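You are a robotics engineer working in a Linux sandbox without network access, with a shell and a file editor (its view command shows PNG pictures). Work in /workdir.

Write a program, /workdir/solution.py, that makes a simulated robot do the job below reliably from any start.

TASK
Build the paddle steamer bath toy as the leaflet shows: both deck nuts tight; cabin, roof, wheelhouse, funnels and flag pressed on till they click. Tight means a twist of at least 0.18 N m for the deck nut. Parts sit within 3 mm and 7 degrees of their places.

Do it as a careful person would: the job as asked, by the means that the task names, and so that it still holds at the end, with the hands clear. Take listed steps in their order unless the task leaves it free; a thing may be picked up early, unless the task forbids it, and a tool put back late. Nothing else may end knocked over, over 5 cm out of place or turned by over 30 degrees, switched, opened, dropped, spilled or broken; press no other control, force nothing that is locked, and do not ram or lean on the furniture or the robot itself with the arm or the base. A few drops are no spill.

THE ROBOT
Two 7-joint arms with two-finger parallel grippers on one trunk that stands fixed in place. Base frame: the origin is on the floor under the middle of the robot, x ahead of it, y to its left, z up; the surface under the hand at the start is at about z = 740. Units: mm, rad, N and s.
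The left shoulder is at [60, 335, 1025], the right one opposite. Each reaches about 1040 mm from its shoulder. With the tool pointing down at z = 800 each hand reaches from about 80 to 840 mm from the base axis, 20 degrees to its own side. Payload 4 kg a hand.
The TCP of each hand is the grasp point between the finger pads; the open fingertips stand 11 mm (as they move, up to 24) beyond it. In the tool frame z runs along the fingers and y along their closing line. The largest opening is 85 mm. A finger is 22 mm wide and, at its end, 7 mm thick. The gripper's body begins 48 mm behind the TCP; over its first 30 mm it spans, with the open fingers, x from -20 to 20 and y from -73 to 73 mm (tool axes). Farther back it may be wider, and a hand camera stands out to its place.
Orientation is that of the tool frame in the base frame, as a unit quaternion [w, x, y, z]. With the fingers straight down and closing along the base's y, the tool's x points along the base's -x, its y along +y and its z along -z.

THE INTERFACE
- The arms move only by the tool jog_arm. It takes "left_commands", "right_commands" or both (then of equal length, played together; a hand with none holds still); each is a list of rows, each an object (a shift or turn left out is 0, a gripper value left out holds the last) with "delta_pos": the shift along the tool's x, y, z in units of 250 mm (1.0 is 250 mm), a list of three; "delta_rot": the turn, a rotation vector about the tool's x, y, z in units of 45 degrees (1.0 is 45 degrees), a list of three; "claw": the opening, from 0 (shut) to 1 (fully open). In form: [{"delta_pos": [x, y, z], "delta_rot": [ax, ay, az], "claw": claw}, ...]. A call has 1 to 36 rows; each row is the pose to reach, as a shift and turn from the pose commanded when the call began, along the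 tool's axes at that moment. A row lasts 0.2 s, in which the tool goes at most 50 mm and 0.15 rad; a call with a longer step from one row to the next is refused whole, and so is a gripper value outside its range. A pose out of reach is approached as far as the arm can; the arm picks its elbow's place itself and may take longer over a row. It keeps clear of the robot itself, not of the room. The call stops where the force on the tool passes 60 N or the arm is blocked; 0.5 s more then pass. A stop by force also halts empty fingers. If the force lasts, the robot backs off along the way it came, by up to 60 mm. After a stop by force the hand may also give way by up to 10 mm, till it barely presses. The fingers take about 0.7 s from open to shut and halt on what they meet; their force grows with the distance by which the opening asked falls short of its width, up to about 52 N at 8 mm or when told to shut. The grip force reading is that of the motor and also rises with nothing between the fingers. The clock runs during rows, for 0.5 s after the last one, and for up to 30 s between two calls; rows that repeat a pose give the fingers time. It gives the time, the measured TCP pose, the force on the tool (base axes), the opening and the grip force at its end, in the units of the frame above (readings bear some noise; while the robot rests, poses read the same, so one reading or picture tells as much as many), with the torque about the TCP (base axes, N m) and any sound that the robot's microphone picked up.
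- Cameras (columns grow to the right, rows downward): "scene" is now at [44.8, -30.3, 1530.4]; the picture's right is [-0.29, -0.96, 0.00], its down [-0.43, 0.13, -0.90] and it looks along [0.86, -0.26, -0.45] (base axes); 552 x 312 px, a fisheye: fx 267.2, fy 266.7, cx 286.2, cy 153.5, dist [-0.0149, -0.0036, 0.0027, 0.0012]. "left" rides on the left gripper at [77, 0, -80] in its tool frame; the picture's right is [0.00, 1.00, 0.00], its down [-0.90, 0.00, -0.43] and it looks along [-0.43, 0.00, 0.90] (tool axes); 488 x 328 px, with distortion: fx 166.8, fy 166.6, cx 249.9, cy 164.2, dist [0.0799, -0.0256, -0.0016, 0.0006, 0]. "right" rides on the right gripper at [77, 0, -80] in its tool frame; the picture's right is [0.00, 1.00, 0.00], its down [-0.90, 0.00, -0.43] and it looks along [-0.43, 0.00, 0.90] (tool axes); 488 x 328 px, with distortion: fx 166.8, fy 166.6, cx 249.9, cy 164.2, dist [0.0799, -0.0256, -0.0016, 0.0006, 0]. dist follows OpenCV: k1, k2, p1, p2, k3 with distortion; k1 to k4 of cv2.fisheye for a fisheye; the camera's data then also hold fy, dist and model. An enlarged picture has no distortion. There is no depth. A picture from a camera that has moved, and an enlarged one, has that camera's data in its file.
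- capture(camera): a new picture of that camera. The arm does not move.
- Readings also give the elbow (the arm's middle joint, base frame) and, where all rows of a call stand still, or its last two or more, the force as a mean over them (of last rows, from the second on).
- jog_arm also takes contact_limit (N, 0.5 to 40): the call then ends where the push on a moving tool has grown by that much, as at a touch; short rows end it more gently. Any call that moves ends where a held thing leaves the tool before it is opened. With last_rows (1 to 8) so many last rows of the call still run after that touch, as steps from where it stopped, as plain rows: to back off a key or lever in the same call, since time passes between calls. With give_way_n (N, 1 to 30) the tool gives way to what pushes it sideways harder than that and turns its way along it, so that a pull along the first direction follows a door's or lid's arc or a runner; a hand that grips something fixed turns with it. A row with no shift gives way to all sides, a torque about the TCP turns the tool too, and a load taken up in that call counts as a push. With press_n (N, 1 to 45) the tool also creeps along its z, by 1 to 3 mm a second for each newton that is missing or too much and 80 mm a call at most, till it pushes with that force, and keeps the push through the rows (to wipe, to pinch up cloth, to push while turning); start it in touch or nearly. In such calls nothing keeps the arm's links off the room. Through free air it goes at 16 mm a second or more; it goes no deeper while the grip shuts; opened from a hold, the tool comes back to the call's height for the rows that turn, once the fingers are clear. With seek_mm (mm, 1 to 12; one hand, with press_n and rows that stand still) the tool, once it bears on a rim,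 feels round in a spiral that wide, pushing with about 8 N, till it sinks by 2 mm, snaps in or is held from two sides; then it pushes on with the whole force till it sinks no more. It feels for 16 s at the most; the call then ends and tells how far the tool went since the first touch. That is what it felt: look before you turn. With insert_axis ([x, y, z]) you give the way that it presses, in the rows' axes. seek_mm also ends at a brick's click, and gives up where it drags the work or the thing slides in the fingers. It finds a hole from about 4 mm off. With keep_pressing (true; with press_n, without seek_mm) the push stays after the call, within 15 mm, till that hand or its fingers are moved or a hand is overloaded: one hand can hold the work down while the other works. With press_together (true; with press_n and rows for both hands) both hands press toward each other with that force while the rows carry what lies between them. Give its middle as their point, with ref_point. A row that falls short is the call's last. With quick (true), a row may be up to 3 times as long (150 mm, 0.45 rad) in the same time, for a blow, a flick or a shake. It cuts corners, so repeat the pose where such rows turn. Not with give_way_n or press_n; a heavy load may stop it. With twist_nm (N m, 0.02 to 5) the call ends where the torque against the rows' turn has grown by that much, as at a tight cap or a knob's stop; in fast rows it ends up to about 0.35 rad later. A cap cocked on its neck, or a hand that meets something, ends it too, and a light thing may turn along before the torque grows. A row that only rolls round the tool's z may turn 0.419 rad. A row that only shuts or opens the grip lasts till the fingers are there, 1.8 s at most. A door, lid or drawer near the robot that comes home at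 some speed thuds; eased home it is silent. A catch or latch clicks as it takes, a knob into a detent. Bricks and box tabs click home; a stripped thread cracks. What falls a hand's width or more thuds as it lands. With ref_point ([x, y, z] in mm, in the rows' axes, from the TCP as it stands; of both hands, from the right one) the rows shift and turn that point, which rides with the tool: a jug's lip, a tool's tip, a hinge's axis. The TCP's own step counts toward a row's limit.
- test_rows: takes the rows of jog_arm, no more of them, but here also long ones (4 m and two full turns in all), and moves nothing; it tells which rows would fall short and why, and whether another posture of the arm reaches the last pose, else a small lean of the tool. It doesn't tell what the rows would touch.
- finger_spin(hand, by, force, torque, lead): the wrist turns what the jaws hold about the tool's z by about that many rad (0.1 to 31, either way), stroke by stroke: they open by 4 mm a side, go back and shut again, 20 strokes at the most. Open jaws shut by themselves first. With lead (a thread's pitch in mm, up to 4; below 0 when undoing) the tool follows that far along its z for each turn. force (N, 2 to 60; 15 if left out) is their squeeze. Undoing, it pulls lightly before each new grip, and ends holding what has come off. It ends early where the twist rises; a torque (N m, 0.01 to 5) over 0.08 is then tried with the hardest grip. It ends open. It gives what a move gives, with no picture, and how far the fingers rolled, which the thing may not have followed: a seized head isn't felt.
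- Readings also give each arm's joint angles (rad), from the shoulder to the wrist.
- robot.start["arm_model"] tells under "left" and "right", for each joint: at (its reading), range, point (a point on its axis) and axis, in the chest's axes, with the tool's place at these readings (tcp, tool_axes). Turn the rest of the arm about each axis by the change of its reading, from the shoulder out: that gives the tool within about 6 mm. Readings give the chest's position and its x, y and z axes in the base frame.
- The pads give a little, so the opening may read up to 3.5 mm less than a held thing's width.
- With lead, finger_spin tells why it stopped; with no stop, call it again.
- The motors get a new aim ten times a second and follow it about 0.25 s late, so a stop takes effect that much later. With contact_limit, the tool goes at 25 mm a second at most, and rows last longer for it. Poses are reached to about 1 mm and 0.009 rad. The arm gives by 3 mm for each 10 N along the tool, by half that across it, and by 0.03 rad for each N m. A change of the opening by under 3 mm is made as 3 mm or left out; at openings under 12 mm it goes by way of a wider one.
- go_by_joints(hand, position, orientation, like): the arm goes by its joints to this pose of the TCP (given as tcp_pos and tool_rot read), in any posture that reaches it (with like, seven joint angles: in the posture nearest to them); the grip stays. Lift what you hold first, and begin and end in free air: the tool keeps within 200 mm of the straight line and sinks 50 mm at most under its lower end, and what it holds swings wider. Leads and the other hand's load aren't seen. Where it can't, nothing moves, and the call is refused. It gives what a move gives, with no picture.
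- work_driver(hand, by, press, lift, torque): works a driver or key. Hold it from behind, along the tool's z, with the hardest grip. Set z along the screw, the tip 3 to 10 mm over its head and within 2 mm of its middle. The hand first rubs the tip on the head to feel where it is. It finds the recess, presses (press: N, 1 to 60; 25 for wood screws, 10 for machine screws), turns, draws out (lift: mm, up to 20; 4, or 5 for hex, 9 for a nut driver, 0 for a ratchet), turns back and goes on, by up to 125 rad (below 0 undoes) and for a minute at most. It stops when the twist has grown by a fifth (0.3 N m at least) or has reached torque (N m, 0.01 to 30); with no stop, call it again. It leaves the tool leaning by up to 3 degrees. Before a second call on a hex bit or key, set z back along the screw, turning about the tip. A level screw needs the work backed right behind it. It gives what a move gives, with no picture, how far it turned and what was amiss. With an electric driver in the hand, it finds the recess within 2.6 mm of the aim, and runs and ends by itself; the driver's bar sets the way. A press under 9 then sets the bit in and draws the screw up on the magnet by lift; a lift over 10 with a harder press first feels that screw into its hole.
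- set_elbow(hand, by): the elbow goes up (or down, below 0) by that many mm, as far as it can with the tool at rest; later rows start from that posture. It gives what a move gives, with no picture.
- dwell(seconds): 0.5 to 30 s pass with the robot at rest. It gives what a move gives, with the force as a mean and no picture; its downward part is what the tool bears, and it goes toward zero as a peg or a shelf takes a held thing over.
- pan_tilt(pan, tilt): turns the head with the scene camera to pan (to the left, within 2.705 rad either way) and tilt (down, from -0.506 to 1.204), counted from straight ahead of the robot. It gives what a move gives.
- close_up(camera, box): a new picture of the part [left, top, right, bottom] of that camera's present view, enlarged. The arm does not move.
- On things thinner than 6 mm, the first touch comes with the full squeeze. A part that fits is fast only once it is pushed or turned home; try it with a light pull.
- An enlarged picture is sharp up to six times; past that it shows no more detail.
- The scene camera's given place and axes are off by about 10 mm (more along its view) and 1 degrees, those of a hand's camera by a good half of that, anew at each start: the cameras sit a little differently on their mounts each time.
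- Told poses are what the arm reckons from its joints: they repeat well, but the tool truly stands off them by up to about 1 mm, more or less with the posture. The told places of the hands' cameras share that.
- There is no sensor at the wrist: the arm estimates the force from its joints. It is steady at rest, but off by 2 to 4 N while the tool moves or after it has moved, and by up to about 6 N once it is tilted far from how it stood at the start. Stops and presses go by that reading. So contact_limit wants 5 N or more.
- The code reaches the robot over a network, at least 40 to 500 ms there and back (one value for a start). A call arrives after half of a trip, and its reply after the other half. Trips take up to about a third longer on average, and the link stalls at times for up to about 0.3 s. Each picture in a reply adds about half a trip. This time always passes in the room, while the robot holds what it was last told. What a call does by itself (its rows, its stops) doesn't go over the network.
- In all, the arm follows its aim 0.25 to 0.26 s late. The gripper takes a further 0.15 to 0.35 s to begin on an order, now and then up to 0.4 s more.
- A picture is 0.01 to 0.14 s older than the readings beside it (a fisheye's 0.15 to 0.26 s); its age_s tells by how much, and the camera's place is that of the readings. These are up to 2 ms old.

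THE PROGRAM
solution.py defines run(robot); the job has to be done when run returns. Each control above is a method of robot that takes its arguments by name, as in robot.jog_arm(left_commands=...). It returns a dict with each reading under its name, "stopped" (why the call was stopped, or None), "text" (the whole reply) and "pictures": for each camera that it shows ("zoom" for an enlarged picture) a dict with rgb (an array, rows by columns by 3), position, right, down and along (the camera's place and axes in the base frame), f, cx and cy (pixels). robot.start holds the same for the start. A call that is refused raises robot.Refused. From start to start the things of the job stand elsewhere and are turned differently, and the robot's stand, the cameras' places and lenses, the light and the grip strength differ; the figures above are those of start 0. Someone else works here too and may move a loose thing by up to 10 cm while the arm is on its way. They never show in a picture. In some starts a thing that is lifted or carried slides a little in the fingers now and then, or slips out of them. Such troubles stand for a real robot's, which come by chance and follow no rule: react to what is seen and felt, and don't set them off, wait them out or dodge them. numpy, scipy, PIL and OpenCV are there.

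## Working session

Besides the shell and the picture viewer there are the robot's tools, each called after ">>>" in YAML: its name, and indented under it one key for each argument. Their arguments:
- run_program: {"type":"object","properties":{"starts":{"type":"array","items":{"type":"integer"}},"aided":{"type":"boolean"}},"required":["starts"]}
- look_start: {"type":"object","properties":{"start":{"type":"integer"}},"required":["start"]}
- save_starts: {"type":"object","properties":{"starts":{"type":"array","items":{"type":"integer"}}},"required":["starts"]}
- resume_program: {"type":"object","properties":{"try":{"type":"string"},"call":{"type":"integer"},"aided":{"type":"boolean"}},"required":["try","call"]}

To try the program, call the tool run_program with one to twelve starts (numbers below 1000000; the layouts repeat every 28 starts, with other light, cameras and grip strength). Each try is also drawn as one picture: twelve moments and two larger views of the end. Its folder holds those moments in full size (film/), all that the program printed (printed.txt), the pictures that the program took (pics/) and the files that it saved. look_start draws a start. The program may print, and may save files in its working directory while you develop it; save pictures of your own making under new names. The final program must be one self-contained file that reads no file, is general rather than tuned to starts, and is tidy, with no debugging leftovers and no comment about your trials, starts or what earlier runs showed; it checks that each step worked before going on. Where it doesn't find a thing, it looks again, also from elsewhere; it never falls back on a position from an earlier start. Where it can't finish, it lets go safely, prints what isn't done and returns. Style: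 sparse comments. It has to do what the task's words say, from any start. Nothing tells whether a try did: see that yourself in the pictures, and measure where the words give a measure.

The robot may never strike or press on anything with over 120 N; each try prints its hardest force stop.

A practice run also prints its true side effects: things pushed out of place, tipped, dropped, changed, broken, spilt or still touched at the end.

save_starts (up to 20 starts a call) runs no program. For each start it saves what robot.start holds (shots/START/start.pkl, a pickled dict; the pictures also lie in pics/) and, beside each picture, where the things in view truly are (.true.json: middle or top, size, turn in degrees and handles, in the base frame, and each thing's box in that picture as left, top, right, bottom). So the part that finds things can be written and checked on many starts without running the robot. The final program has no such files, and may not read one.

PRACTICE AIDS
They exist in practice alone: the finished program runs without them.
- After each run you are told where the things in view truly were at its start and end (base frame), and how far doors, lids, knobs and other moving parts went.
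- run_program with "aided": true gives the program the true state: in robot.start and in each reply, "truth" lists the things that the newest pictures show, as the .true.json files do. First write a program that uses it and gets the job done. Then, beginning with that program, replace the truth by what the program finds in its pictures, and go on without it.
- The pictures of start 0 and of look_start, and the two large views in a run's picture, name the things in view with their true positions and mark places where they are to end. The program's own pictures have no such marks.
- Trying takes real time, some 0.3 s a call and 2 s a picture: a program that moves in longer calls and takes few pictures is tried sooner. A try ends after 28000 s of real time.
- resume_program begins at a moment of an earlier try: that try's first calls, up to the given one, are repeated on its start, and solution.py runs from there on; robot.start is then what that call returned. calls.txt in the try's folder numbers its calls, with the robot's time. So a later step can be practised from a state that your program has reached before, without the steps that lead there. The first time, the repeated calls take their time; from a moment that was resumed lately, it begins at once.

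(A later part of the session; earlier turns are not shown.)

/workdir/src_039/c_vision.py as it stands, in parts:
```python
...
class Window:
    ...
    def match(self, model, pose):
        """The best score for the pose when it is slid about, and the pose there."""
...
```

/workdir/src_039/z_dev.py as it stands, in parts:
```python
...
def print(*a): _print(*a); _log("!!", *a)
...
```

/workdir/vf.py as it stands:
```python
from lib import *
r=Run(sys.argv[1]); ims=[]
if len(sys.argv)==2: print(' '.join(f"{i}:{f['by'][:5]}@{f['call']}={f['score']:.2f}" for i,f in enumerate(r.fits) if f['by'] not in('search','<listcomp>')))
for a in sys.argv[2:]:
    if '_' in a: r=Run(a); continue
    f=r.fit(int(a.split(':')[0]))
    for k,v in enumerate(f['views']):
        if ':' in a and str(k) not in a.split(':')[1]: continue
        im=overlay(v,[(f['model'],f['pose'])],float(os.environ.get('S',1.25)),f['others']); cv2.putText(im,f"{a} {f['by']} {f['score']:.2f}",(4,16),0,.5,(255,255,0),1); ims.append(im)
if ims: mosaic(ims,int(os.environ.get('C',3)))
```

>>> run_program:
  starts: [378,364,365,383,384,389]

```text
start 378: the program ran to its end; ended at 2186 s after 1167 calls; force stops 0; side effects: none; picture: runs/039_start378/film.png
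truly, at the start (base frame, mm): steamer hull middle [716.0, 21.0, 770.0], turned -91.0 degrees; ballast block middle [580.0, 167.0, 753.0], turned 69.0 degrees; paddle wheel axle middle [732.0, 253.0, 773.0], turned -94.0 degrees; steamer deck middle [693.0, 368.0, 754.0], turned -4.0 degrees; steamer mast middle [725.0, -398.0, 793.0], turned -90.0 degrees; lookout basket middle [577.0, -344.0, 751.0], turned -90.0 degrees; steamer rudder middle [598.0, -396.0, 771.0], turned 0.0 degrees; deck nut middle [575.0, -139.0, 748.0], turned 83.0 degrees; deck nut middle [602.0, -219.0, 752.0], turned 44.0 degrees; steamer cabin middle [788.0, -258.0, 762.0], turned -90.0 degrees; cabin roof middle [705.0, -258.0, 754.0], turned -90.0 degrees; steamer wheelhouse middle [793.0, -370.0, 757.0], turned -90.0 degrees; steamer funnel middle [640.0, -155.0, 751.0], turned 89.0 degrees; steamer funnel middle [716.0, -167.0, 751.0], turned -117.0 degrees; mast flag middle [673.0, -334.0, 748.0], turned -157.0 degrees; green toy tray middle [685.0, -310.0, 760.0], turned -90.0 degrees
truly, at the end (base frame, mm): steamer hull middle [613.0, 34.0, 770.0], turned -120.0 degrees; ballast block middle [628.0, 60.0, 758.0], turned -120.0 degrees; paddle wheel axle middle [601.0, 14.0, 773.0], turned -120.0 degrees; steamer deck middle [617.0, 41.0, 792.0], turned -120.0 degrees; steamer mast middle [673.0, 138.0, 836.0], turned -146.0 degrees; lookout basket middle [673.0, 137.0, 854.0], turned -163.0 degrees; steamer rudder middle [536.0, -98.0, 771.0], turned -120.0 degrees; deck nut middle [565.0, -48.0, 795.0], turned -12.0 degrees; deck nut middle [653.0, 103.0, 795.0], turned -13.0 degrees; steamer cabin middle [609.0, 28.0, 805.0], turned -120.0 degrees; cabin roof middle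 [609.0, 28.0, 828.0], turned -120.0 degrees; steamer wheelhouse middle [626.0, 57.0, 841.0], turned -120.0 degrees; steamer funnel middle [592.0, -1.0, 850.0], turned -166.0 degrees; steamer funnel middle [608.0, 27.0, 850.0], turned 180.0 degrees; mast flag middle [668.0, 129.0, 880.0], turned -121.0 degrees
Trying again: there is no clear way to the ballast block
Trying again: there is no clear way to the paddle wheel axle
Trying again: (test)
Trying again: there is no clear way to the deck nut
Trying again: there is no clear way to the deck nut
Trying again: (test)
Trying again: there is no clear way to the cabin roof
Trying again: (test)
Trying again: there is no clear way to the funnel
Trying again: there is no clear way to the mast
Trying again: (test)
Trying again: there is no clear way to the flag
Trying again: go_by_joints was refused: it found no way there; nothing moved
Trying again: there is no clear way to the rudder
The steamer is built.

start 364: the program ran to its end; ended at 2286 s after 1183 calls; force stops 0; side effects: none; picture: runs/039_start364/film.png
truly, at the start (base frame, mm): steamer hull middle [652.0, -35.0, 770.0], turned -9.0 degrees; ballast block middle [588.0, 243.0, 757.0], turned -79.0 degrees; paddle wheel axle middle [714.0, 277.0, 773.0], turned -80.0 degrees; steamer deck middle [699.0, 376.0, 754.0], turned 1.0 degrees; steamer mast middle [716.0, -401.0, 793.0], turned -90.0 degrees; lookout basket middle [568.0, -347.0, 751.0], turned -90.0 degrees; steamer rudder middle [669.0, -397.0, 749.0], turned -59.0 degrees; deck nut middle [588.0, -175.0, 748.0], turned 135.0 degrees; deck nut middle [568.0, -289.0, 752.0], turned -90.0 degrees; steamer cabin middle [945.0, -292.0, 758.0], turned 25.0 degrees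; cabin roof middle [731.0, -298.0, 754.0], turned -22.0 degrees; steamer wheelhouse middle [789.0, -382.0, 757.0], turned -76.0 degrees; steamer funnel middle [727.0, -213.0, 755.0], turned -87.0 degrees; steamer funnel middle [699.0, -157.0, 751.0], turned 75.0 degrees; mast flag middle [633.0, -305.0, 748.0], turned 173.0 degrees; green toy tray middle [676.0, -313.0, 760.0], turned -90.0 degrees
truly, at the end (base frame, mm): steamer hull middle [611.0, 26.0, 770.0], turned -123.0 degrees; ballast block middle [628.0, 52.0, 758.0], turned -123.0 degrees; paddle wheel axle middle [600.0, 7.0, 773.0], turned 58.0 degrees; steamer deck middle [615.0, 33.0, 792.0], turned -123.0 degrees; steamer mast middle [676.0, 127.0, 836.0], turned -29.0 degrees; lookout basket middle [676.0, 127.0, 854.0], turned -151.0 degrees; steamer rudder middle [529.0, -102.0, 771.0], turned -122.0 degrees; deck nut middle [654.0, 94.0, 795.0], turned 90.0 degrees; deck nut middle [561.0, -53.0, 795.0], turned -22.0 degrees; steamer cabin middle [607.0, 20.0, 805.0], turned 57.0 degrees; cabin roof middle [607.0, 20.0, 828.0], turned -123.0 degrees; steamer wheelhouse middle [625.0, 48.0, 841.0], turned 57.0 degrees; steamer funnel middle [606.0, 19.0, 850.0], turned 161.0 degrees; steamer funnel middle [589.0, -8.0, 850.0], turned -167.0 degrees; mast flag middle [671.0, 119.0, 880.0], turned -123.0 degrees
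Trying again: there is no clear way to the ballast block
Trying again: there is no clear way to the ballast block
Trying again: (test)
Trying again: there is no clear way to the deck
Trying again: there is no clear way to the deck nut
Trying again: (test)
Trying again: there is no clear way to the cabin
Trying again: there is no clear way to the cabin roof
Trying again: (test)
Trying again: there is no clear way to the funnel
Trying again: there is no clear way to the funnel
Trying again: (test)
Trying again: there is no clear way to the lookout basket
Trying again: there is no clear way to the flag
Trying again: (test)
The steamer is built.

start 365: the program ran to its end; ended at 2051 s after 1086 calls; force stops 0; side effects: none; picture: runs/039_start365/film.png
truly, at the start (base frame, mm): steamer hull middle [713.0, 73.0, 770.0], turned 123.0 degrees; ballast block middle [578.0, 348.0, 757.0], turned -93.0 degrees; paddle wheel axle middle [726.0, 339.0, 773.0], turned -93.0 degrees; steamer deck middle [685.0, 453.0, 754.0], turned -3.0 degrees; steamer mast middle [725.0, -348.0, 793.0], turned -90.0 degrees; lookout basket middle [577.0, -294.0, 751.0], turned -90.0 degrees; steamer rudder middle [598.0, -346.0, 771.0], turned 0.0 degrees; deck nut middle [571.0, -159.0, 752.0], turned 6.0 degrees; deck nut middle [577.0, -236.0, 752.0], turned -90.0 degrees; steamer cabin middle [788.0, -208.0, 762.0], turned -90.0 degrees; cabin roof middle [705.0, -208.0, 754.0], turned -90.0 degrees; steamer wheelhouse middle [891.0, -191.0, 753.0], turned -22.0 degrees; steamer funnel middle [720.0, -290.0, 755.0], turned -14.0 degrees; steamer funnel middle [706.0, -128.0, 751.0], turned 90.0 degrees; mast flag middle [630.0, -255.0, 748.0], turned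 171.0 degrees; green toy tray middle [685.0, -260.0, 760.0], turned -90.0 degrees
truly, at the end (base frame, mm): steamer hull middle [599.0, 92.0, 770.0], turned -91.0 degrees; ballast block middle [599.0, 123.0, 758.0], turned -91.0 degrees; paddle wheel axle middle [598.0, 70.0, 773.0], turned 89.0 degrees; steamer deck middle [599.0, 100.0, 792.0], turned -91.0 degrees; steamer mast middle [601.0, 212.0, 836.0], turned 45.0 degrees; lookout basket middle [601.0, 212.0, 854.0], turned 141.0 degrees; steamer rudder middle [596.0, -60.0, 771.0], turned -91.0 degrees; deck nut middle [600.0, 172.0, 795.0], turned -93.0 degrees; deck nut middle [597.0, -2.0, 795.0], turned 114.0 degrees; steamer cabin middle [599.0, 85.0, 805.0], turned -91.0 degrees; cabin roof middle [599.0, 85.0, 828.0], turned -91.0 degrees; steamer wheelhouse middle [599.0, 118.0, 841.0], turned 89.0 degrees; steamer funnel middle [599.0, 83.0, 850.0], turned -167.0 degrees; steamer funnel middle [599.0, 51.0, 850.0], turned 166.0 degrees; mast flag middle [601.0, 203.0, 880.0], turned -91.0 degrees
Trying again: (test)
Trying again: there is no clear way to the paddle wheel axle
Trying again: the boat is not where it was
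Trying again: the boat is not where it was
Trying again: the boat is not where it was
Trying again: (test)
Trying again: there is no clear way to the deck nut
Trying again: there is no clear way to the cabin
Trying again: (test)
Trying again: there is no clear way to the wheelhouse
Trying again: there is no clear way to the funnel
Trying again: (test)
Trying again: there is no clear way to the mast
Trying again: there is no clear way to the lookout basket
Trying again: (test)
Trying again: there is no clear way to the rudder
The steamer is built.

start 383: the program ran to its end; ended at 2264 s after 1215 calls; force stops 0; side effects: none; picture: runs/039_start383/film.png
truly, at the start (base frame, mm): steamer hull middle [657.0, 8.0, 770.0], turned 113.0 degrees; ballast block middle [597.0, 282.0, 757.0], turned -88.0 degrees; paddle wheel axle middle [745.0, 285.0, 773.0], turned -88.0 degrees; steamer deck middle [695.0, 395.0, 754.0], turned 2.0 degrees; steamer mast middle [725.0, -398.0, 793.0], turned -90.0 degrees; lookout basket middle [577.0, -344.0, 751.0], turned -90.0 degrees; steamer rudder middle [637.0, -400.0, 749.0], turned 159.0 degrees; deck nut middle [571.0, -234.0, 752.0], turned -102.0 degrees; deck nut middle [577.0, -286.0, 752.0], turned -90.0 degrees; steamer cabin middle [788.0, -258.0, 762.0], turned -90.0 degrees; cabin roof middle [705.0, -258.0, 754.0], turned -90.0 degrees; steamer wheelhouse middle [884.0, -304.0, 753.0], turned 112.0 degrees; steamer funnel middle [635.0, -228.0, 766.0], turned -90.0 degrees; steamer funnel middle [711.0, -346.0, 755.0], turned 60.0 degrees; mast flag middle [671.0, -179.0, 744.0], turned -179.0 degrees; green toy tray middle [685.0, -310.0, 760.0], turned -90.0 degrees
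truly, at the end (base frame, mm): steamer hull middle [581.0, 19.0, 770.0], turned -92.0 degrees; ballast block middle [582.0, 50.0, 758.0], turned 88.0 degrees; paddle wheel axle middle [579.0, -3.0, 773.0], turned -92.0 degrees; steamer deck middle [582.0, 28.0, 792.0], turned -91.0 degrees; steamer mast middle [584.0, 140.0, 836.0], turned -39.0 degrees; lookout basket middle [584.0, 139.0, 854.0], turned -55.0 degrees; steamer rudder middle [576.0, -133.0, 771.0], turned -91.0 degrees; deck nut middle [578.0, -75.0, 795.0], turned -37.0 degrees; deck nut middle [583.0, 99.0, 795.0], turned -25.0 degrees; steamer cabin middle [581.0, 13.0, 805.0], turned -91.0 degrees; cabin roof middle [581.0, 13.0, 828.0], turned -91.0 degrees; steamer wheelhouse middle [582.0, 46.0, 841.0], turned 88.0 degrees; steamer funnel middle [581.0, 11.0, 850.0], turned 66.0 degrees; steamer funnel middle [580.0, -21.0, 850.0], turned -167.0 degrees; mast flag middle [584.0, 130.0, 880.0], turned -92.0 degrees
Trying again: the left arm stopped in row 7 (left hand): the held thing left the tool; the commanded pose is now the measured one
Trying again: there is no clear way to the ballast block
Trying again: there is no clear way to the ballast block
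Trying again: (test)
Trying again: there is no clear way to the deck
Trying again: there is no clear way to the deck nut
Trying again: the deck nut is not on the boat
Trying again: (test)
Trying again: there is no clear way to the cabin
Trying again: there is no clear way to the cabin roof
Trying again: (test)
Trying again: there is no clear way to the funnel
Trying again: there is no clear way to the funnel
Trying again: (test)
Trying again: there is no clear way to the lookout basket
Trying again: there is no clear way to the flag
Trying again: (test)
Trying again: the right arm stopped in row 7 (right hand): the held thing left the tool; the commanded pose is now the measured one
The steamer is built.

start 384: the program ran to its end; ended at 2257 s after 1212 calls; force stops 0; side effects: none; picture: runs/039_start384/film.png
truly, at the start (base frame, mm): steamer hull middle [680.0, 104.0, 770.0], turned -15.0 degrees; ballast block middle [585.0, 254.0, 753.0], turned -6.0 degrees; paddle wheel axle middle [704.0, 316.0, 771.0], turned 34.0 degrees; steamer deck middle [675.0, 474.0, 754.0], turned 0.0 degrees; steamer mast middle [725.0, -298.0, 793.0], turned -90.0 degrees; lookout basket middle [577.0, -244.0, 751.0], turned -90.0 degrees; steamer rudder middle [644.0, -286.0, 749.0], turned -12.0 degrees; deck nut middle [571.0, -119.0, 752.0], turned 17.0 degrees; deck nut middle [578.0, -200.0, 752.0], turned -20.0 degrees; steamer cabin middle [788.0, -158.0, 762.0], turned -90.0 degrees; cabin roof middle [705.0, -158.0, 754.0], turned -90.0 degrees; steamer wheelhouse middle [861.0, -221.0, 753.0], turned 174.0 degrees; steamer funnel middle [644.0, -109.0, 755.0], turned -85.0 degrees; steamer funnel middle [670.0, -59.0, 751.0], turned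 -111.0 degrees; mast flag middle [749.0, -242.0, 748.0], turned 16.0 degrees; grey toy tray middle [676.0, 422.0, 745.0], turned -90.0 degrees
truly, at the end (base frame, mm): steamer hull middle [610.0, 88.0, 770.0], turned -119.0 degrees; ballast block middle [625.0, 114.0, 758.0], turned -119.0 degrees; paddle wheel axle middle [599.0, 68.0, 773.0], turned -119.0 degrees; steamer deck middle [614.0, 94.0, 792.0], turned -119.0 degrees; steamer mast middle [669.0, 192.0, 836.0], turned -98.0 degrees; lookout basket middle [669.0, 192.0, 854.0], turned 180.0 degrees; steamer rudder middle [536.0, -45.0, 771.0], turned -119.0 degrees; deck nut middle [564.0, 6.0, 795.0], turned 147.0 degrees; deck nut middle [649.0, 158.0, 795.0], turned -115.0 degrees; steamer cabin middle [607.0, 81.0, 805.0], turned -119.0 degrees; cabin roof middle [607.0, 81.0, 828.0], turned -119.0 degrees; steamer wheelhouse middle [623.0, 110.0, 841.0], turned -120.0 degrees; steamer funnel middle [590.0, 52.0, 850.0], turned 177.0 degrees; steamer funnel middle [606.0, 80.0, 850.0], turned -180.0 degrees; mast flag middle [664.0, 183.0, 880.0], turned -119.0 degrees
Trying again: there is no clear way to the ballast block
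Trying again: there is no clear way to the paddle wheel axle
Trying again: (test)
Trying again: there is no clear way to the deck nut
Trying again: there is no clear way to the deck nut
Trying again: (test)
Trying again: there is no clear way to the cabin roof
Trying again: there is no clear way to the wheelhouse
Trying again: (test)
Trying again: there is no clear way to the funnel
Trying again: there is no clear way to the mast
Trying again: the lookout basket doesn't line up
Trying again: (test)
Trying again: there is no clear way to the flag
Trying again: there is no clear way to the rudder
The steamer is built.

start 389: the program ran to its end; ended at 2795 s after 1272 calls; force stops 0; side effects: none; picture: runs/039_start389/film.png
truly, at the start (base frame, mm): steamer hull middle [714.0, 26.0, 770.0], turned -87.0 degrees; ballast block middle [596.0, 165.0, 753.0], turned 124.0 degrees; paddle wheel axle middle [730.0, 266.0, 771.0], turned -169.0 degrees; steamer deck middle [658.0, 402.0, 754.0], turned 5.0 degrees; steamer mast middle [725.0, -398.0, 793.0], turned -90.0 degrees; lookout basket middle [681.0, -397.0, 751.0], turned -139.0 degrees; steamer rudder middle [568.0, -129.0, 745.0], turned 145.0 degrees; deck nut middle [612.0, -344.0, 752.0], turned -124.0 degrees; deck nut middle [594.0, -287.0, 752.0], turned 106.0 degrees; steamer cabin middle [788.0, -258.0, 762.0], turned -90.0 degrees; cabin roof middle [705.0, -258.0, 754.0], turned -90.0 degrees; steamer wheelhouse middle [900.0, -379.0, 753.0], turned -97.0 degrees; steamer funnel middle [670.0, -159.0, 751.0], turned -110.0 degrees; steamer funnel middle [635.0, -284.0, 766.0], turned -90.0 degrees; mast flag middle [741.0, -346.0, 748.0], turned 151.0 degrees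; grey toy tray middle [663.0, 350.0, 745.0], turned -85.0 degrees
truly, at the end (base frame, mm): steamer hull middle [604.0, 30.0, 770.0], turned -123.0 degrees; ballast block middle [621.0, 56.0, 758.0], turned 57.0 degrees; paddle wheel axle middle [593.0, 11.0, 773.0], turned 57.0 degrees; steamer deck middle [609.0, 37.0, 792.0], turned -124.0 degrees; steamer mast middle [671.0, 131.0, 836.0], turned -129.0 degrees; lookout basket middle [671.0, 130.0, 854.0], turned -166.0 degrees; steamer rudder middle [520.0, -97.0, 771.0], turned -124.0 degrees; deck nut middle [552.0, -48.0, 795.0], turned -106.0 degrees; deck nut middle [648.0, 97.0, 795.0], turned 171.0 degrees; steamer cabin middle [601.0, 25.0, 805.0], turned 56.0 degrees; cabin roof middle [601.0, 25.0, 828.0], turned -124.0 degrees; steamer wheelhouse middle [619.0, 52.0, 841.0], turned -124.0 degrees; steamer funnel middle [582.0, -4.0, 850.0], turned -169.0 degrees; steamer funnel middle [600.0, 23.0, 850.0], turned 33.0 degrees; mast flag middle [665.0, 122.0, 880.0], turned -124.0 degrees
Trying again: there is no clear way to the ballast block
Trying again: there is no clear way to the paddle wheel axle
Trying again: (test)
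Trying again: the boat is not where it was
Trying again: the boat is not where it was
Trying again: there is no clear way to the deck nut
Trying again: there is no clear way to the deck nut
Trying again: (test)
Trying again: there is no clear way to the cabin roof
Trying again: (test)
Trying again: there is no clear way to the funnel
Trying again: there is no clear way to the mast
Trying again: (test)
Trying again: there is no clear way to the flag
Trying again: there is no clear way to the rudder
The steamer is built.
```

```bash
cd /workdir; grep -n "boat is not" -B11 -A3 runs/039_start365/log.txt | cut -c1-170; echo ======; grep -n "boat is not" -B12 -A3 runs/039_start389/log.txt | cut -c1-170
```

```text
269-#159 LEFT deck 16.37
270-  c197 jog l contact=12 599.9 79.7 826.3 F 2 1 2 o 45.3 42 TOUCH
271-  c199 jog l press_n=12 seek_mm=3 599.1 80.2 814.5 F 0 1 1 o 45.3 43 the left tool went since the first touch: [-0.3, 0.9, -11.5] | stopped in row 10 (left hand): it 
272-#159 SOUGHT deck 0.37
273-  c200 jog l 599.1 80.2 814.5 F 0 1 1 o 57.9 0 
274-  c201 jog l 599.6 80.6 864.4 F 0 1 -2 o 57.9 0 
275-  c202 jog l 599.6 80.5 864.4 F 0 1 -2 o 85.2 0 
276-#160 sight 0.19 0.24 [0.26 2.34 -0.04 0.00 0.00 0.24 -0.55] <599.5 98.1 740.0 h -89.6 0.0 -56.9>
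277-#161 spot boat 0.18 0.28 <597.8 97.7 740.1 h -89.7 1.6 14.2>
278-#162 sight 0.19 0.24 [0.22 2.32 -0.04 0.00 0.00 0.25 -0.54] <599.5 98.0 740.0 h -89.5 0.0 -49.2>
279-#163 spot boat 0.18 0.29 <597.8 97.6 740.1 h -89.7 1.7 15.5>
280:!! Trying again: the boat is not where it was
281-#163 ACTION right deck 358.5
282-  c208 jog l 534.5 124.9 922.8 F 1 -1 -1 o 85.2 0 
283-#164 sight 0.21 0.37 [0.42 1.48 0.07 -0.06 0.00 0.29 0.10] <599.7 97.2 740.1 h -89.5 0.1 90.1>
284-#165 spot boat 0.22 0.38 <599.0 97.9 739.9 h -89.5 1.0 21.4>
285-#166 sight 0.21 0.37 [0.48 1.53 0.09 -0.07 -0.00 0.27 0.11] <599.8 97.2 740.1 h -89.5 0.1 91.2>
286-#167 spot boat 0.22 0.38 <598.9 97.9 739.9 h -89.4 1.0 20.6>
287:!! Trying again: the boat is not where it was
288-#167 ACTION right deck 367.0
289-#167 plan deck right True 0.24 44 53.0 58 [599.1 80.9 809.1 0.06 -0.00 0.00 90.7] [599.4 80.8 809.4 -0.00 0.00 0.00 90.2]
290-  c214 jog l 289.0 589.0 959.6 F 2 -1 -1 o 85.2 0 
291-  c216 jog r 599.8 80.6 859.0 F -2 -2 -1 o 85.2 0 
292-#168 sight 0.20 0.37 [-0.30 2.68 0.25 -0.12 0.00 0.08 -0.23] <599.0 98.3 740.2 h -89.7 0.1 88.7>
293-#170 spot boat 0.56 0.19 <599.2 99.3 741.0 h -89.6 1.5 -96.6>
294-#171 sight 0.15 0.41 [-0.31 -0.20 0.21 -0.10 0.01 -0.03 -0.02] <598.8 98.3 740.2 h -89.6 0.1 85.5>
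295-#172 spot boat 0.16 0.37 <598.2 99.4 741.3 h -89.7 1.5 -70.9>
296:!! Trying again: the boat is not where it was
297-CHECKPOINT 3 call 220 t 381.1
298-#172 STRESS lineup
299-#172 ACTION bring deck nut 381.1
======
365-#209 host 0.00 0.00 [0.00 0.00 0.00 0.00 0.00 0.00 0.00]
366-#209 error [0.61 -0.01 -0.74] 0.61
367-  c263 jog l contact=8 600.1 23.8 828.9 F 1 -0 -1 o 45.2 48 TOUCH
368-#209 LEFT deck 20.5
369-  c264 jog l contact=12 599.7 23.3 828.4 F -1 1 0 o 45.2 47 TOUCH
370-  c266 jog l press_n=12 seek_mm=5 600.1 21.1 826.4 F 1 -2 5 o 45.2 47 the left tool went since the first touch: [0.4, -2.3, -1.9]
371-#209 SOUGHT deck 18.04
372-  c267 jog l 599.3 23.7 839.2 F 0 0 -3 o 45.2 47 
373-#210 sight 0.00 0.00 [0.00 0.00 0.00 0.00 0.00 0.00 0.00] <606.3 37.4 740.0 h -119.3 0.0 42.8>
374-#211 spot boat 0.00 0.00 <606.3 37.4 740.0 h -119.3 0.0 -137.2>
375-#212 sight 0.00 0.00 [0.00 0.00 0.00 0.00 0.00 0.00 0.00] <606.3 37.4 740.0 h -119.3 0.0 42.8>
376-#213 spot boat 0.00 0.00 <606.3 37.4 740.0 h -119.3 0.0 -137.2>
377:!! Trying again: the boat is not where it was
378-  c272 jog l 599.3 23.7 839.1 F 0 0 -3 o 45.2 48 
379-  c273 jog l 599.0 23.2 889.0 F 1 -1 -3 o 45.2 48 
380-  c275 jog l 670.7 403.6 915.5 F -0 -0 -3 o 45.2 47 
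--
413-#227 host 0.00 0.00 [0.00 0.00 0.00 0.00 0.00 0.00 0.00]
414-#227 error [-0.12 -0.19 0.31] 0.23
415-  c303 jog l contact=8 617.1 43.5 828.6 F -0 -1 1 o 45.2 48 TOUCH
416-#227 LEFT deck 19.79
417-  c304 jog l contact=12 617.6 43.5 828.4 F -0 -0 1 o 45.2 48 TOUCH
418-  c306 jog l press_n=12 seek_mm=3 613.7 43.6 818.4 F 1 -0 0 o 45.2 47 the left tool went since the first touch: [-4.4, 0.3, -9.6] | stopped in row 10 (left hand): it 
419-#227 SOUGHT deck 9.59
420-  c307 jog l 614.0 43.4 836.2 F 0 1 -3 o 45.2 47 
421-#228 sight 0.00 0.00 [0.00 0.00 0.00 0.00 0.00 0.00 0.00] <608.1 30.9 740.0 h -119.9 0.0 -119.3>
422-#229 spot boat 0.00 0.00 <608.0 30.9 739.7 h -119.9 0.1 60.7>
423-#230 sight 0.00 0.00 [0.00 0.00 0.00 0.00 0.00 0.00 0.00] <608.1 30.9 740.0 h -119.9 0.0 -119.3>
424-#231 spot boat 0.00 0.00 <608.0 30.9 739.7 h -119.9 0.1 60.7>
425:!! Trying again: the boat is not where it was
426-  c312 jog l 614.0 43.4 836.2 F 0 1 -3 o 45.2 48 
427-  c313 jog l 614.5 44.0 886.6 F -0 -1 -4 o 45.2 47 
428-  c315 jog l 641.5 400.5 914.3 F -0 -1 -3 o 45.2 47 
```

```bash
cd /workdir && grep -n "not on the boat" -B22 -A26 runs/039_start383/log.txt | cut -c1-170; echo ======; grep -n "was refused" -B8 -A8 runs/039_start378/log.txt | cut -c1-230; echo =====; grep -n "line up" -B44 runs/039_start384/log.txt | grep "error\|hold\|host" | cut -c1-120
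```

```text
384-  c284 jog r 581.5 -83.3 832.8 F -1 0 1 o 26.8 44 
385-#241 hold 0.59 0.76 <-0.1 -0.0 0.1 r 0.0 -0.2 0.0>
386-#242 boat 0.16 0.24 [-0.03 -0.13 0.01 -0.00 -0.00 -0.03 -0.02]
387-#243 host 0.00 0.00 [0.00 0.00 0.00 0.00 0.00 0.00 0.00]
388-#243 error [-0.55 0.12 -0.20] 0.56
389-  c287 jog r 580.8 -83.3 832.3 F -1 1 1 o 26.8 44 
390-#244 hold 0.57 0.76 <-0.0 0.0 0.0 r -0.0 -0.1 -0.0>
391-#245 boat 0.17 0.24 [0.11 0.20 -0.01 0.00 0.00 -0.05 -0.15]
392-#246 host 0.00 0.00 [0.00 0.00 0.00 0.00 0.00 0.00 0.00]
393-#246 error [-0.03 0.07 0.53] 0.07
394-  c290 jog r contact=8 580.3 -82.5 827.1 F -2 1 1 o 26.8 44 TOUCH
395-#246 LEFT deck nut 11.27
396-  c291 jog r contact=12 580.6 -82.4 827.1 F -1 0 1 o 26.8 44 TOUCH
397-  c293 jog r press_n=12 seek_mm=3 573.9 -81.4 816.3 F -1 0 1 o 26.8 44 the right tool went since the first touch: [-6.4, 1.2, -10.7] | stopped in row 10 (right hand):
398-#246 SOUGHT deck nut 0.47
399-  c294 jog r 573.9 -81.4 816.3 F -1 0 1 o 41.6 0 
400-  c295 jog r 574.7 -81.2 866.5 F 0 -0 1 o 41.6 0 
401-  c296 jog r 574.7 -81.2 866.3 F 0 -0 1 o 84.8 0 
402-#248 sight 0.83 0.75 [3.02 -1.76 0.39 -0.16 0.12 0.08 0.03] <569.6 7.6 740.6 h -94.4 0.3 51.3>
403-#249 boat 0.67 0.39 [-0.33 -0.57 0.11 -0.03 0.02 0.04 -0.21]
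404-#250 host 0.90 0.06 [0.53 0.12 0.04 -0.00 -0.02 0.31 -0.07]
405-#251 RESULT deck nut 0.01 0.79 <-0.0 0.0 -0.6 r 0.1 0.4 0.0>
406:!! Trying again: the deck nut is not on the boat
407-#251 ACTION bring deck nut 510.6
408-  c301 jog r 492.5 -122.2 915.2 F 0 0 0 o 84.8 0 
409-  c304 jog r 492.1 -122.0 915.0 F -1 -1 0 o 84.8 0 
410-#268 FALLEN deck nut 0.87 0.77 <572.1 -80.6 787.3 r 0.9 0.0 -0.7>
411-#268 plan deck nut left True 0.03 27 41 41 [572.1 -81.0 814.8 0.01 0.00 0.00 89.3] [561.7 -94.3 815.1 -0.00 0.00 0.00 -124.4]
412-  c307 jog r 290.5 -589.9 957.8 F 0 0 1 o 84.8 0 
413-  c309 jog l 572.8 -80.6 864.7 F -2 1 1 o 85.2 0 
414-#270 spot deck nut 0.70 0.75 <572.5 -80.3 787.5 r -0.0 0.1 3.6>
415-#272 refine deck nut 0.00 <572.5 -80.3 740.0 r 0.0 -0.0 3.6> 0.69 <572.4 -80.4 787.5 r -0.5 0.2 4.5>
416-#272 plan deck nut left True -0.37 27 41 41 [572.5 -80.2 815.0 -0.01 0.00 0.00 79.5] [561.7 -94.3 815.1 -0.00 0.00 0.00 -124.4]
417-  c311 jog l 572.8 -80.6 864.8 F -2 1 0 o 41.2 0 
418-  c312 jog l 573.3 -79.8 849.6 F 1 1 0 o 41.2 0 
419-  c313 jog l contact=7 573.3 -80.1 814.6 F -1 2 -0 o 41.2 0 
420-#274 refine deck nut 0.00 <572.5 -80.3 740.0 r 0.0 -0.0 4.5> 0.76 <572.5 -80.2 787.8 r -0.1 -0.2 3.0>
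421-  c315 jog l 573.3 -80.2 814.6 F -1 2 -1 o 26.8 43 
422-#274 off <0.4 0.3 -0.3 r -0.4 0.1 1.9>
423-  c316 jog l 572.9 -80.0 865.3 F 0 0 -2 o 26.8 44 
424-  c318 jog l 562.8 -93.5 858.4 F 2 0 -2 o 26.8 44 
425-  c319 jog l 562.5 -94.0 858.4 F -1 1 -1 o 26.8 44 
426-#275 sight 0.75 0.50 [0.25 -0.15 0.28 -0.02 -0.05 0.05 -0.21] <569.6 7.0 740.3 h -94.4 0.1 153.5>
427-  c321 jog l 562.5 -94.0 858.4 F -0 1 -1 o 26.8 44 
428-#276 hold 0.87 0.76 <-0.4 0.3 0.5 r 0.0 -0.4 0.0>
429-#277 boat 0.58 0.48 [-0.16 -0.61 -0.09 0.01 0.02 0.24 -0.00]
430-#278 host 0.92 0.14 [0.05 0.14 0.01 -0.01 -0.00 0.01 -0.10]
431-#278 error [1.28 -1.03 -27.2] 1.65
432-  c324 jog l 563.8 -95.6 830.6 F -1 2 1 o 26.8 44 
======
1419-  c1084 jog r 595.6 -393.9 845.6 F 2 0 1 o 27.9 0 
1420-  c1085 jog r contact=7 595.8 -394.2 810.6 F -0 0 0 o 27.9 0 
1421-#663 refine rudder 0.87 <594.5 -393.6 778.2 r 0.3 0.0 -1.4> 0.99 <595.1 -393.5 780.9 r 0.5 3.5 -1.6>
1422-  c1087 jog r 595.9 -394.3 810.7 F -0 0 1 o 14.5 58 
1423-#663 off <3.3 0.1 -3.2 r 0.2 -3.3 0.6>
1424-  c1088 jog r 595.2 -394.0 860.4 F 0 -0 -2 o 14.5 58 
1425-   test right hand would fall short: row 23, 24, 25, 26 (row 23: joint 1, 7 at its end (1 is at the shoulder); short by 6.0 mm and 0.035 rad; another posture of the arm reaches the last pose)
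1426-  c1090 jog r 506.2 -384.9 1024.7 F 0 0 -1 o 14.5 58 
1427:!! Trying again: go_by_joints was refused: it found no way there; nothing moved
1428-  c1091 jog r 506.2 -384.9 1024.7 F 0 0 -1 o 14.5 57 
1429-  c1092 jog r 506.6 -385.0 1075.3 F 1 -0 -2 o 14.5 58 
1430-  c1094 jog r 598.1 -394.0 954.2 F -1 -1 0 o 14.5 58 
1431-  c1095 jog r contact=8 598.4 -394.4 863.2 F -0 0 -0 o 14.5 58 
1432-  c1096 jog r 598.1 -393.8 864.5 F 0 -0 -1 o 14.5 58 
1433-#664 hold 0.94 0.80 <-0.2 0.4 0.1 r 0.3 0.1 0.1>
1434-  c1098 jog r 594.5 -393.0 836.7 F 0 -0 -1 o 14.5 58 
1435-  c1099 jog r contact=6 594.9 -392.8 828.2 F 0 2 0 o 14.5 58 TOUCH
=====
1240-#575 hold 0.94 0.87 <-0.7 0.4 1.6 r 0.0 0.1 0.0>
1242-#577 host 0.87 0.12 [-0.04 0.01 0.00 -0.32 -1.19 0.00 0.05]
1243-#577 error [1.06 3.13 -16.88] 3.31
1245-#578 hold 0.94 0.87 <0.0 -0.0 -0.0 r 0.0 0.1 0.0>
1247-#580 host 0.43 0.06 [0.01 -0.04 0.00 1.14 0.38 0.00 0.00]
1248-#580 error [-3.05 -0.85 0.22] 3.16
1250-#581 hold 0.93 0.86 <0.0 0.0 -0.0 r 0.0 0.0 0.0>
1252-#583 host 0.76 0.10 [-0.05 0.01 0.00 -0.29 -1.28 0.00 -0.00]
1253-#583 error [2.62 0.49 -0.04] 2.67
1255-#584 hold 0.93 0.87 <-0.0 -0.0 -0.0 r 0.0 0.0 0.0>
1257-#586 host 0.49 0.06 [-0.02 -0.01 0.00 0.19 -0.65 -0.00 0.00]
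1258-#586 error [-1.07 0.10 0.24] 1.07
1260-#587 hold 0.94 0.86 <-0.0 0.0 0.1 r 0.0 0.0 0.0>
1262-#589 host 0.78 0.09 [-0.05 0.01 0.00 -0.27 -1.23 0.00 0.03]
1263-#589 error [0.80 0.60 -0.51] 1.00
1265-#590 hold 0.94 0.87 <0.0 -0.0 -0.1 r 0.0 0.0 0.0>
1267-#592 host 0.72 0.08 [-0.05 0.01 0.00 -0.23 -1.22 0.00 0.01]
1268-#592 error [0.42 -0.62 0.34] 0.75
1270-#593 hold 0.93 0.87 <0.0 -0.0 -0.0 r -0.0 -0.0 0.0>
1272-#595 host 0.46 0.07 [0.00 -0.03 0.00 0.76 0.01 0.00 0.00]
1273-#595 error [-1.76 -0.79 0.07] 1.93
1275-#596 hold 0.93 0.87 <0.0 0.0 -0.0 r 0.0 -0.0 0.0>
1277-#598 host 0.75 0.09 [-0.05 0.01 0.00 -0.27 -1.20 0.00 -0.01]
1278-#598 error [1.93 0.81 -0.14] 2.09
```

```bash
cd /workdir && python3 - <<'EOF'
import glob,re,collections
import numpy as np
B=collections.defaultdict(list)
for f in sorted(glob.glob('runs/0[23]*_start*/log.txt')):
    if f[5:8] not in ('028','029','032','037','038','039'): continue
    kind=None; seq=[]
    for l in open(f):
        m=re.match(r'#\d+ ACTION (\w+) (.*) [\d.]+',l)
        if m: kind=m[2]; act=m[1]
        m=re.match(r'#\d+ boat (\S+) (\S+)',l)
        if m: b=(float(m[1]),float(m[2]))
        m=re.match(r'#\d+ host (\S+) (\S+) \[(.*)\]',l)
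        if m: h=m
        m=re.match(r'#\d+ error .* (\S+)$',l)
        if m:
            if f[5:8]!='039': B[kind].append(b)
            if kind in('flag','lookout basket'): v=h[3].split(); seq.append('%s/%s(%.1f,%.1f)'%(h[1][1:],h[2][1:],float(v[3]),float(v[4])))
        if ('LEFT' in l or 'line up' in l) and seq:
            if len(seq)>=6: print(f[5:-8],kind[-4:],*seq,l.split()[-1])
            seq=[]
for k,v in B.items(): v=np.array(v); print(k,len(v),np.percentile(v[:,0],[0,2,10,50]).round(2),np.percentile(v[:,1],[0,10,50]).round(2))
EOF
S=1 C=3 python3 vf.py 039_start384 577 580 583
```

```text
028_start159 sket .84/.56(-0.0,-0.2) .80/.46(0.1,-0.0) .84/.46(0.2,-0.1) .82/.46(0.3,-0.1) .82/.46(0.2,-0.0) .84/.45(0.2,-0.0) -0.06
028_start160 sket .71/.09(-0.1,-1.0) .87/.07(0.0,-1.0) .91/.08(-0.1,-1.1) .85/.08(-0.0,-1.1) .95/.08(-0.0,-1.1) .88/.08(-0.0,-1.1) -0.97
028_start160 flag .64/.54(0.1,0.0) .51/.36(0.2,-0.2) .54/.38(0.3,-0.2) .51/.36(0.2,-0.2) .49/.36(0.2,-0.2) .51/.36(0.3,-0.3) .51/.38(0.2,-0.1) 0.77
028_start164 sket .00/.00(0.0,0.0) .00/.05(-1.0,0.4) .00/.00(0.0,0.0) .99/.04(-0.9,0.5) .00/.00(0.0,0.0) .00/.03(-0.0,-1.1) -0.73
028_start164 flag .67/.53(-0.1,0.1) .54/.36(0.2,-0.3) .56/.36(0.2,-0.1) .55/.36(0.2,-0.1) .54/.36(0.2,-0.2) .53/.35(0.2,-0.1) .57/.36(0.1,-0.1) 1.16
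028_start167 flag .57/.55(0.3,0.1) .54/.38(0.3,0.4) .58/.39(0.2,0.3) .47/.38(0.4,0.3) .55/.38(0.3,0.3) .57/.38(0.3,0.3) 0.63
029_start179 flag .60/.53(0.1,-0.3) .52/.34(0.2,-0.5) .49/.34(0.3,-0.4) .54/.35(0.2,-0.5) .53/.34(0.2,-0.4) .54/.34(0.3,-0.4) -0.44
032_start205 sket .54/.08(-0.4,-0.3) .83/.07(-0.3,0.7) .75/.08(-0.4,0.7) .76/.06(-0.7,0.7) .58/.07(0.3,0.6) .77/.07(-0.5,0.7) .73/.08(-0.3,0.8) -0.35
032_start213 sket .81/.77(0.1,0.1) .88/.60(0.0,-0.1) .88/.58(0.1,-0.0) .88/.57(0.0,-0.1) .89/.58(0.1,-0.0) .89/.57(0.0,-0.1) -0.74
032_start213 flag .74/.45(0.1,0.1) .63/.26(-0.1,0.2) .60/.27(-0.1,0.3) .64/.27(-0.1,0.3) .62/.27(-0.1,0.2) .55/.27(-0.1,0.3) 1.08
032_start222 flag .51/.53(-0.1,0.0) .38/.36(0.0,-0.1) .42/.36(0.0,0.0) .35/.37(0.1,-0.0) .40/.36(0.1,-0.0) .39/.36(0.1,-0.1) 1.86
037_start227 flag .65/.55(0.1,0.1) .62/.36(-0.2,0.1) .62/.37(-0.3,0.1) .60/.37(-0.1,0.1) .62/.38(-0.3,0.1) .62/.37(0.0,0.1) -0.56
037_start357 flag .68/.43(-0.0,-0.1) .54/.24(0.1,-0.5) .57/.25(0.1,-0.4) .54/.24(0.2,-0.5) .53/.24(0.1,-0.4) .50/.25(0.1,-0.5) 1.10
038_start330 sket .00/.00(0.0,0.0) .00/.00(0.0,0.0) .00/.00(0.0,0.0) .00/.00(0.0,0.0) .00/.00(0.0,0.0) .00/.00(0.0,0.0) -0.50
038_start366 sket .85/.32(-0.2,-0.3) .95/.25(-0.2,-0.5) .94/.29(-0.2,-0.5) .91/.30(-0.2,-0.4) .90/.27(-0.3,-0.3) .95/.30(-0.2,-0.4) .94/.29(-0.2,-0.3) -0.20
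038_start366 flag .68/.55(0.1,-0.0) .52/.38(0.1,0.0) .55/.38(0.1,-0.1) .49/.38(0.0,-0.0) .53/.38(0.0,0.0) .51/.39(0.1,-0.1) .54/.38(0.1,-0.1) 1.15
038_start380 sket .00/.00(0.0,0.0) .00/.00(0.0,0.0) .00/.00(0.0,0.0) .00/.00(0.0,0.0) .00/.00(0.0,0.0) .00/.00(0.0,0.0) -0.72
039_start365 flag .73/.55(-0.0,0.3) .72/.37(0.0,0.3) .68/.38(0.0,0.3) .70/.38(0.0,0.2) .29/.40(-0.3,-0.3) .36/.56(-0.1,-1.5) .32/.56(-0.2,-1.4) .38/.55(-0.2,-1.5) .34/.56(-0.1,-1.6) .31/.56(-0.2,-1.4) 1.67
039_start378 sket .81/.03(-0.2,0.2) .97/.04(-0.1,0.2) .92/.03(0.1,0.2) .96/.04(-0.1,0.1) .81/.04(-0.2,0.3) .97/.04(-0.1,0.2) -0.59
039_start384 sket .87/.12(-0.3,-1.2) .43/.06(1.1,0.4) .76/.10(-0.3,-1.3) .49/.06(0.2,-0.7) .78/.09(-0.3,-1.2) .72/.08(-0.2,-1.2) .46/.07(0.8,0.0) .75/.09(-0.3,-1.2) up
039_start384 sket .91/.07(-0.2,-1.2) .94/.07(-0.1,-1.2) .92/.07(-0.2,-1.1) .90/.07(-0.2,-1.2) .80/.34(0.1,-1.0) .78/.23(-0.3,-1.4) .78/.25(-0.2,-1.5) .81/.22(-0.2,-1.5) .78/.24(-0.2,-1.5) -1.51
039_start389 sket .00/.00(0.0,0.0) .00/.00(0.0,0.0) .00/.00(0.0,0.0) .00/.00(0.0,0.0) .00/.00(0.0,0.0) .00/.00(0.0,0.0) .00/.00(0.0,0.0) .00/.00(0.0,0.0) .00/.00(0.0,0.0) 0.08
ballast block 155 [0.86 0.86 0.88 0.9 ] [0.27 0.28 0.3 ]
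paddle wheel axle 161 [0.65 0.67 0.7  0.76] [0.52 0.57 0.63]
deck 169 [0. 0. 0. 0.] [0. 0. 0.]
deck nut 309 [0.49 0.55 0.63 0.8 ] [0.22 0.25 0.31]
cabin 167 [0.49 0.55 0.76 0.86] [0.07 0.12 0.16]
cabin roof 142 [0.55 0.6  0.64 0.75] [0.07 0.17 0.22]
wheelhouse 130 [0.56 0.58 0.61 0.7 ] [0.21 0.36 0.44]
funnel 277 [0.32 0.4  0.44 0.56] [0.1  0.17 0.26]
mast 143 [0.43 0.46 0.54 0.73] [0.04 0.07 0.15]
lookout basket 158 [0.47 0.48 0.51 0.6 ] [0.06 0.07 0.26]
flag 164 [0.36 0.4  0.46 0.58] [0.06 0.08 0.14]
rudder 144 [0.32 0.35 0.48 0.57] [0.08 0.12 0.19]
```

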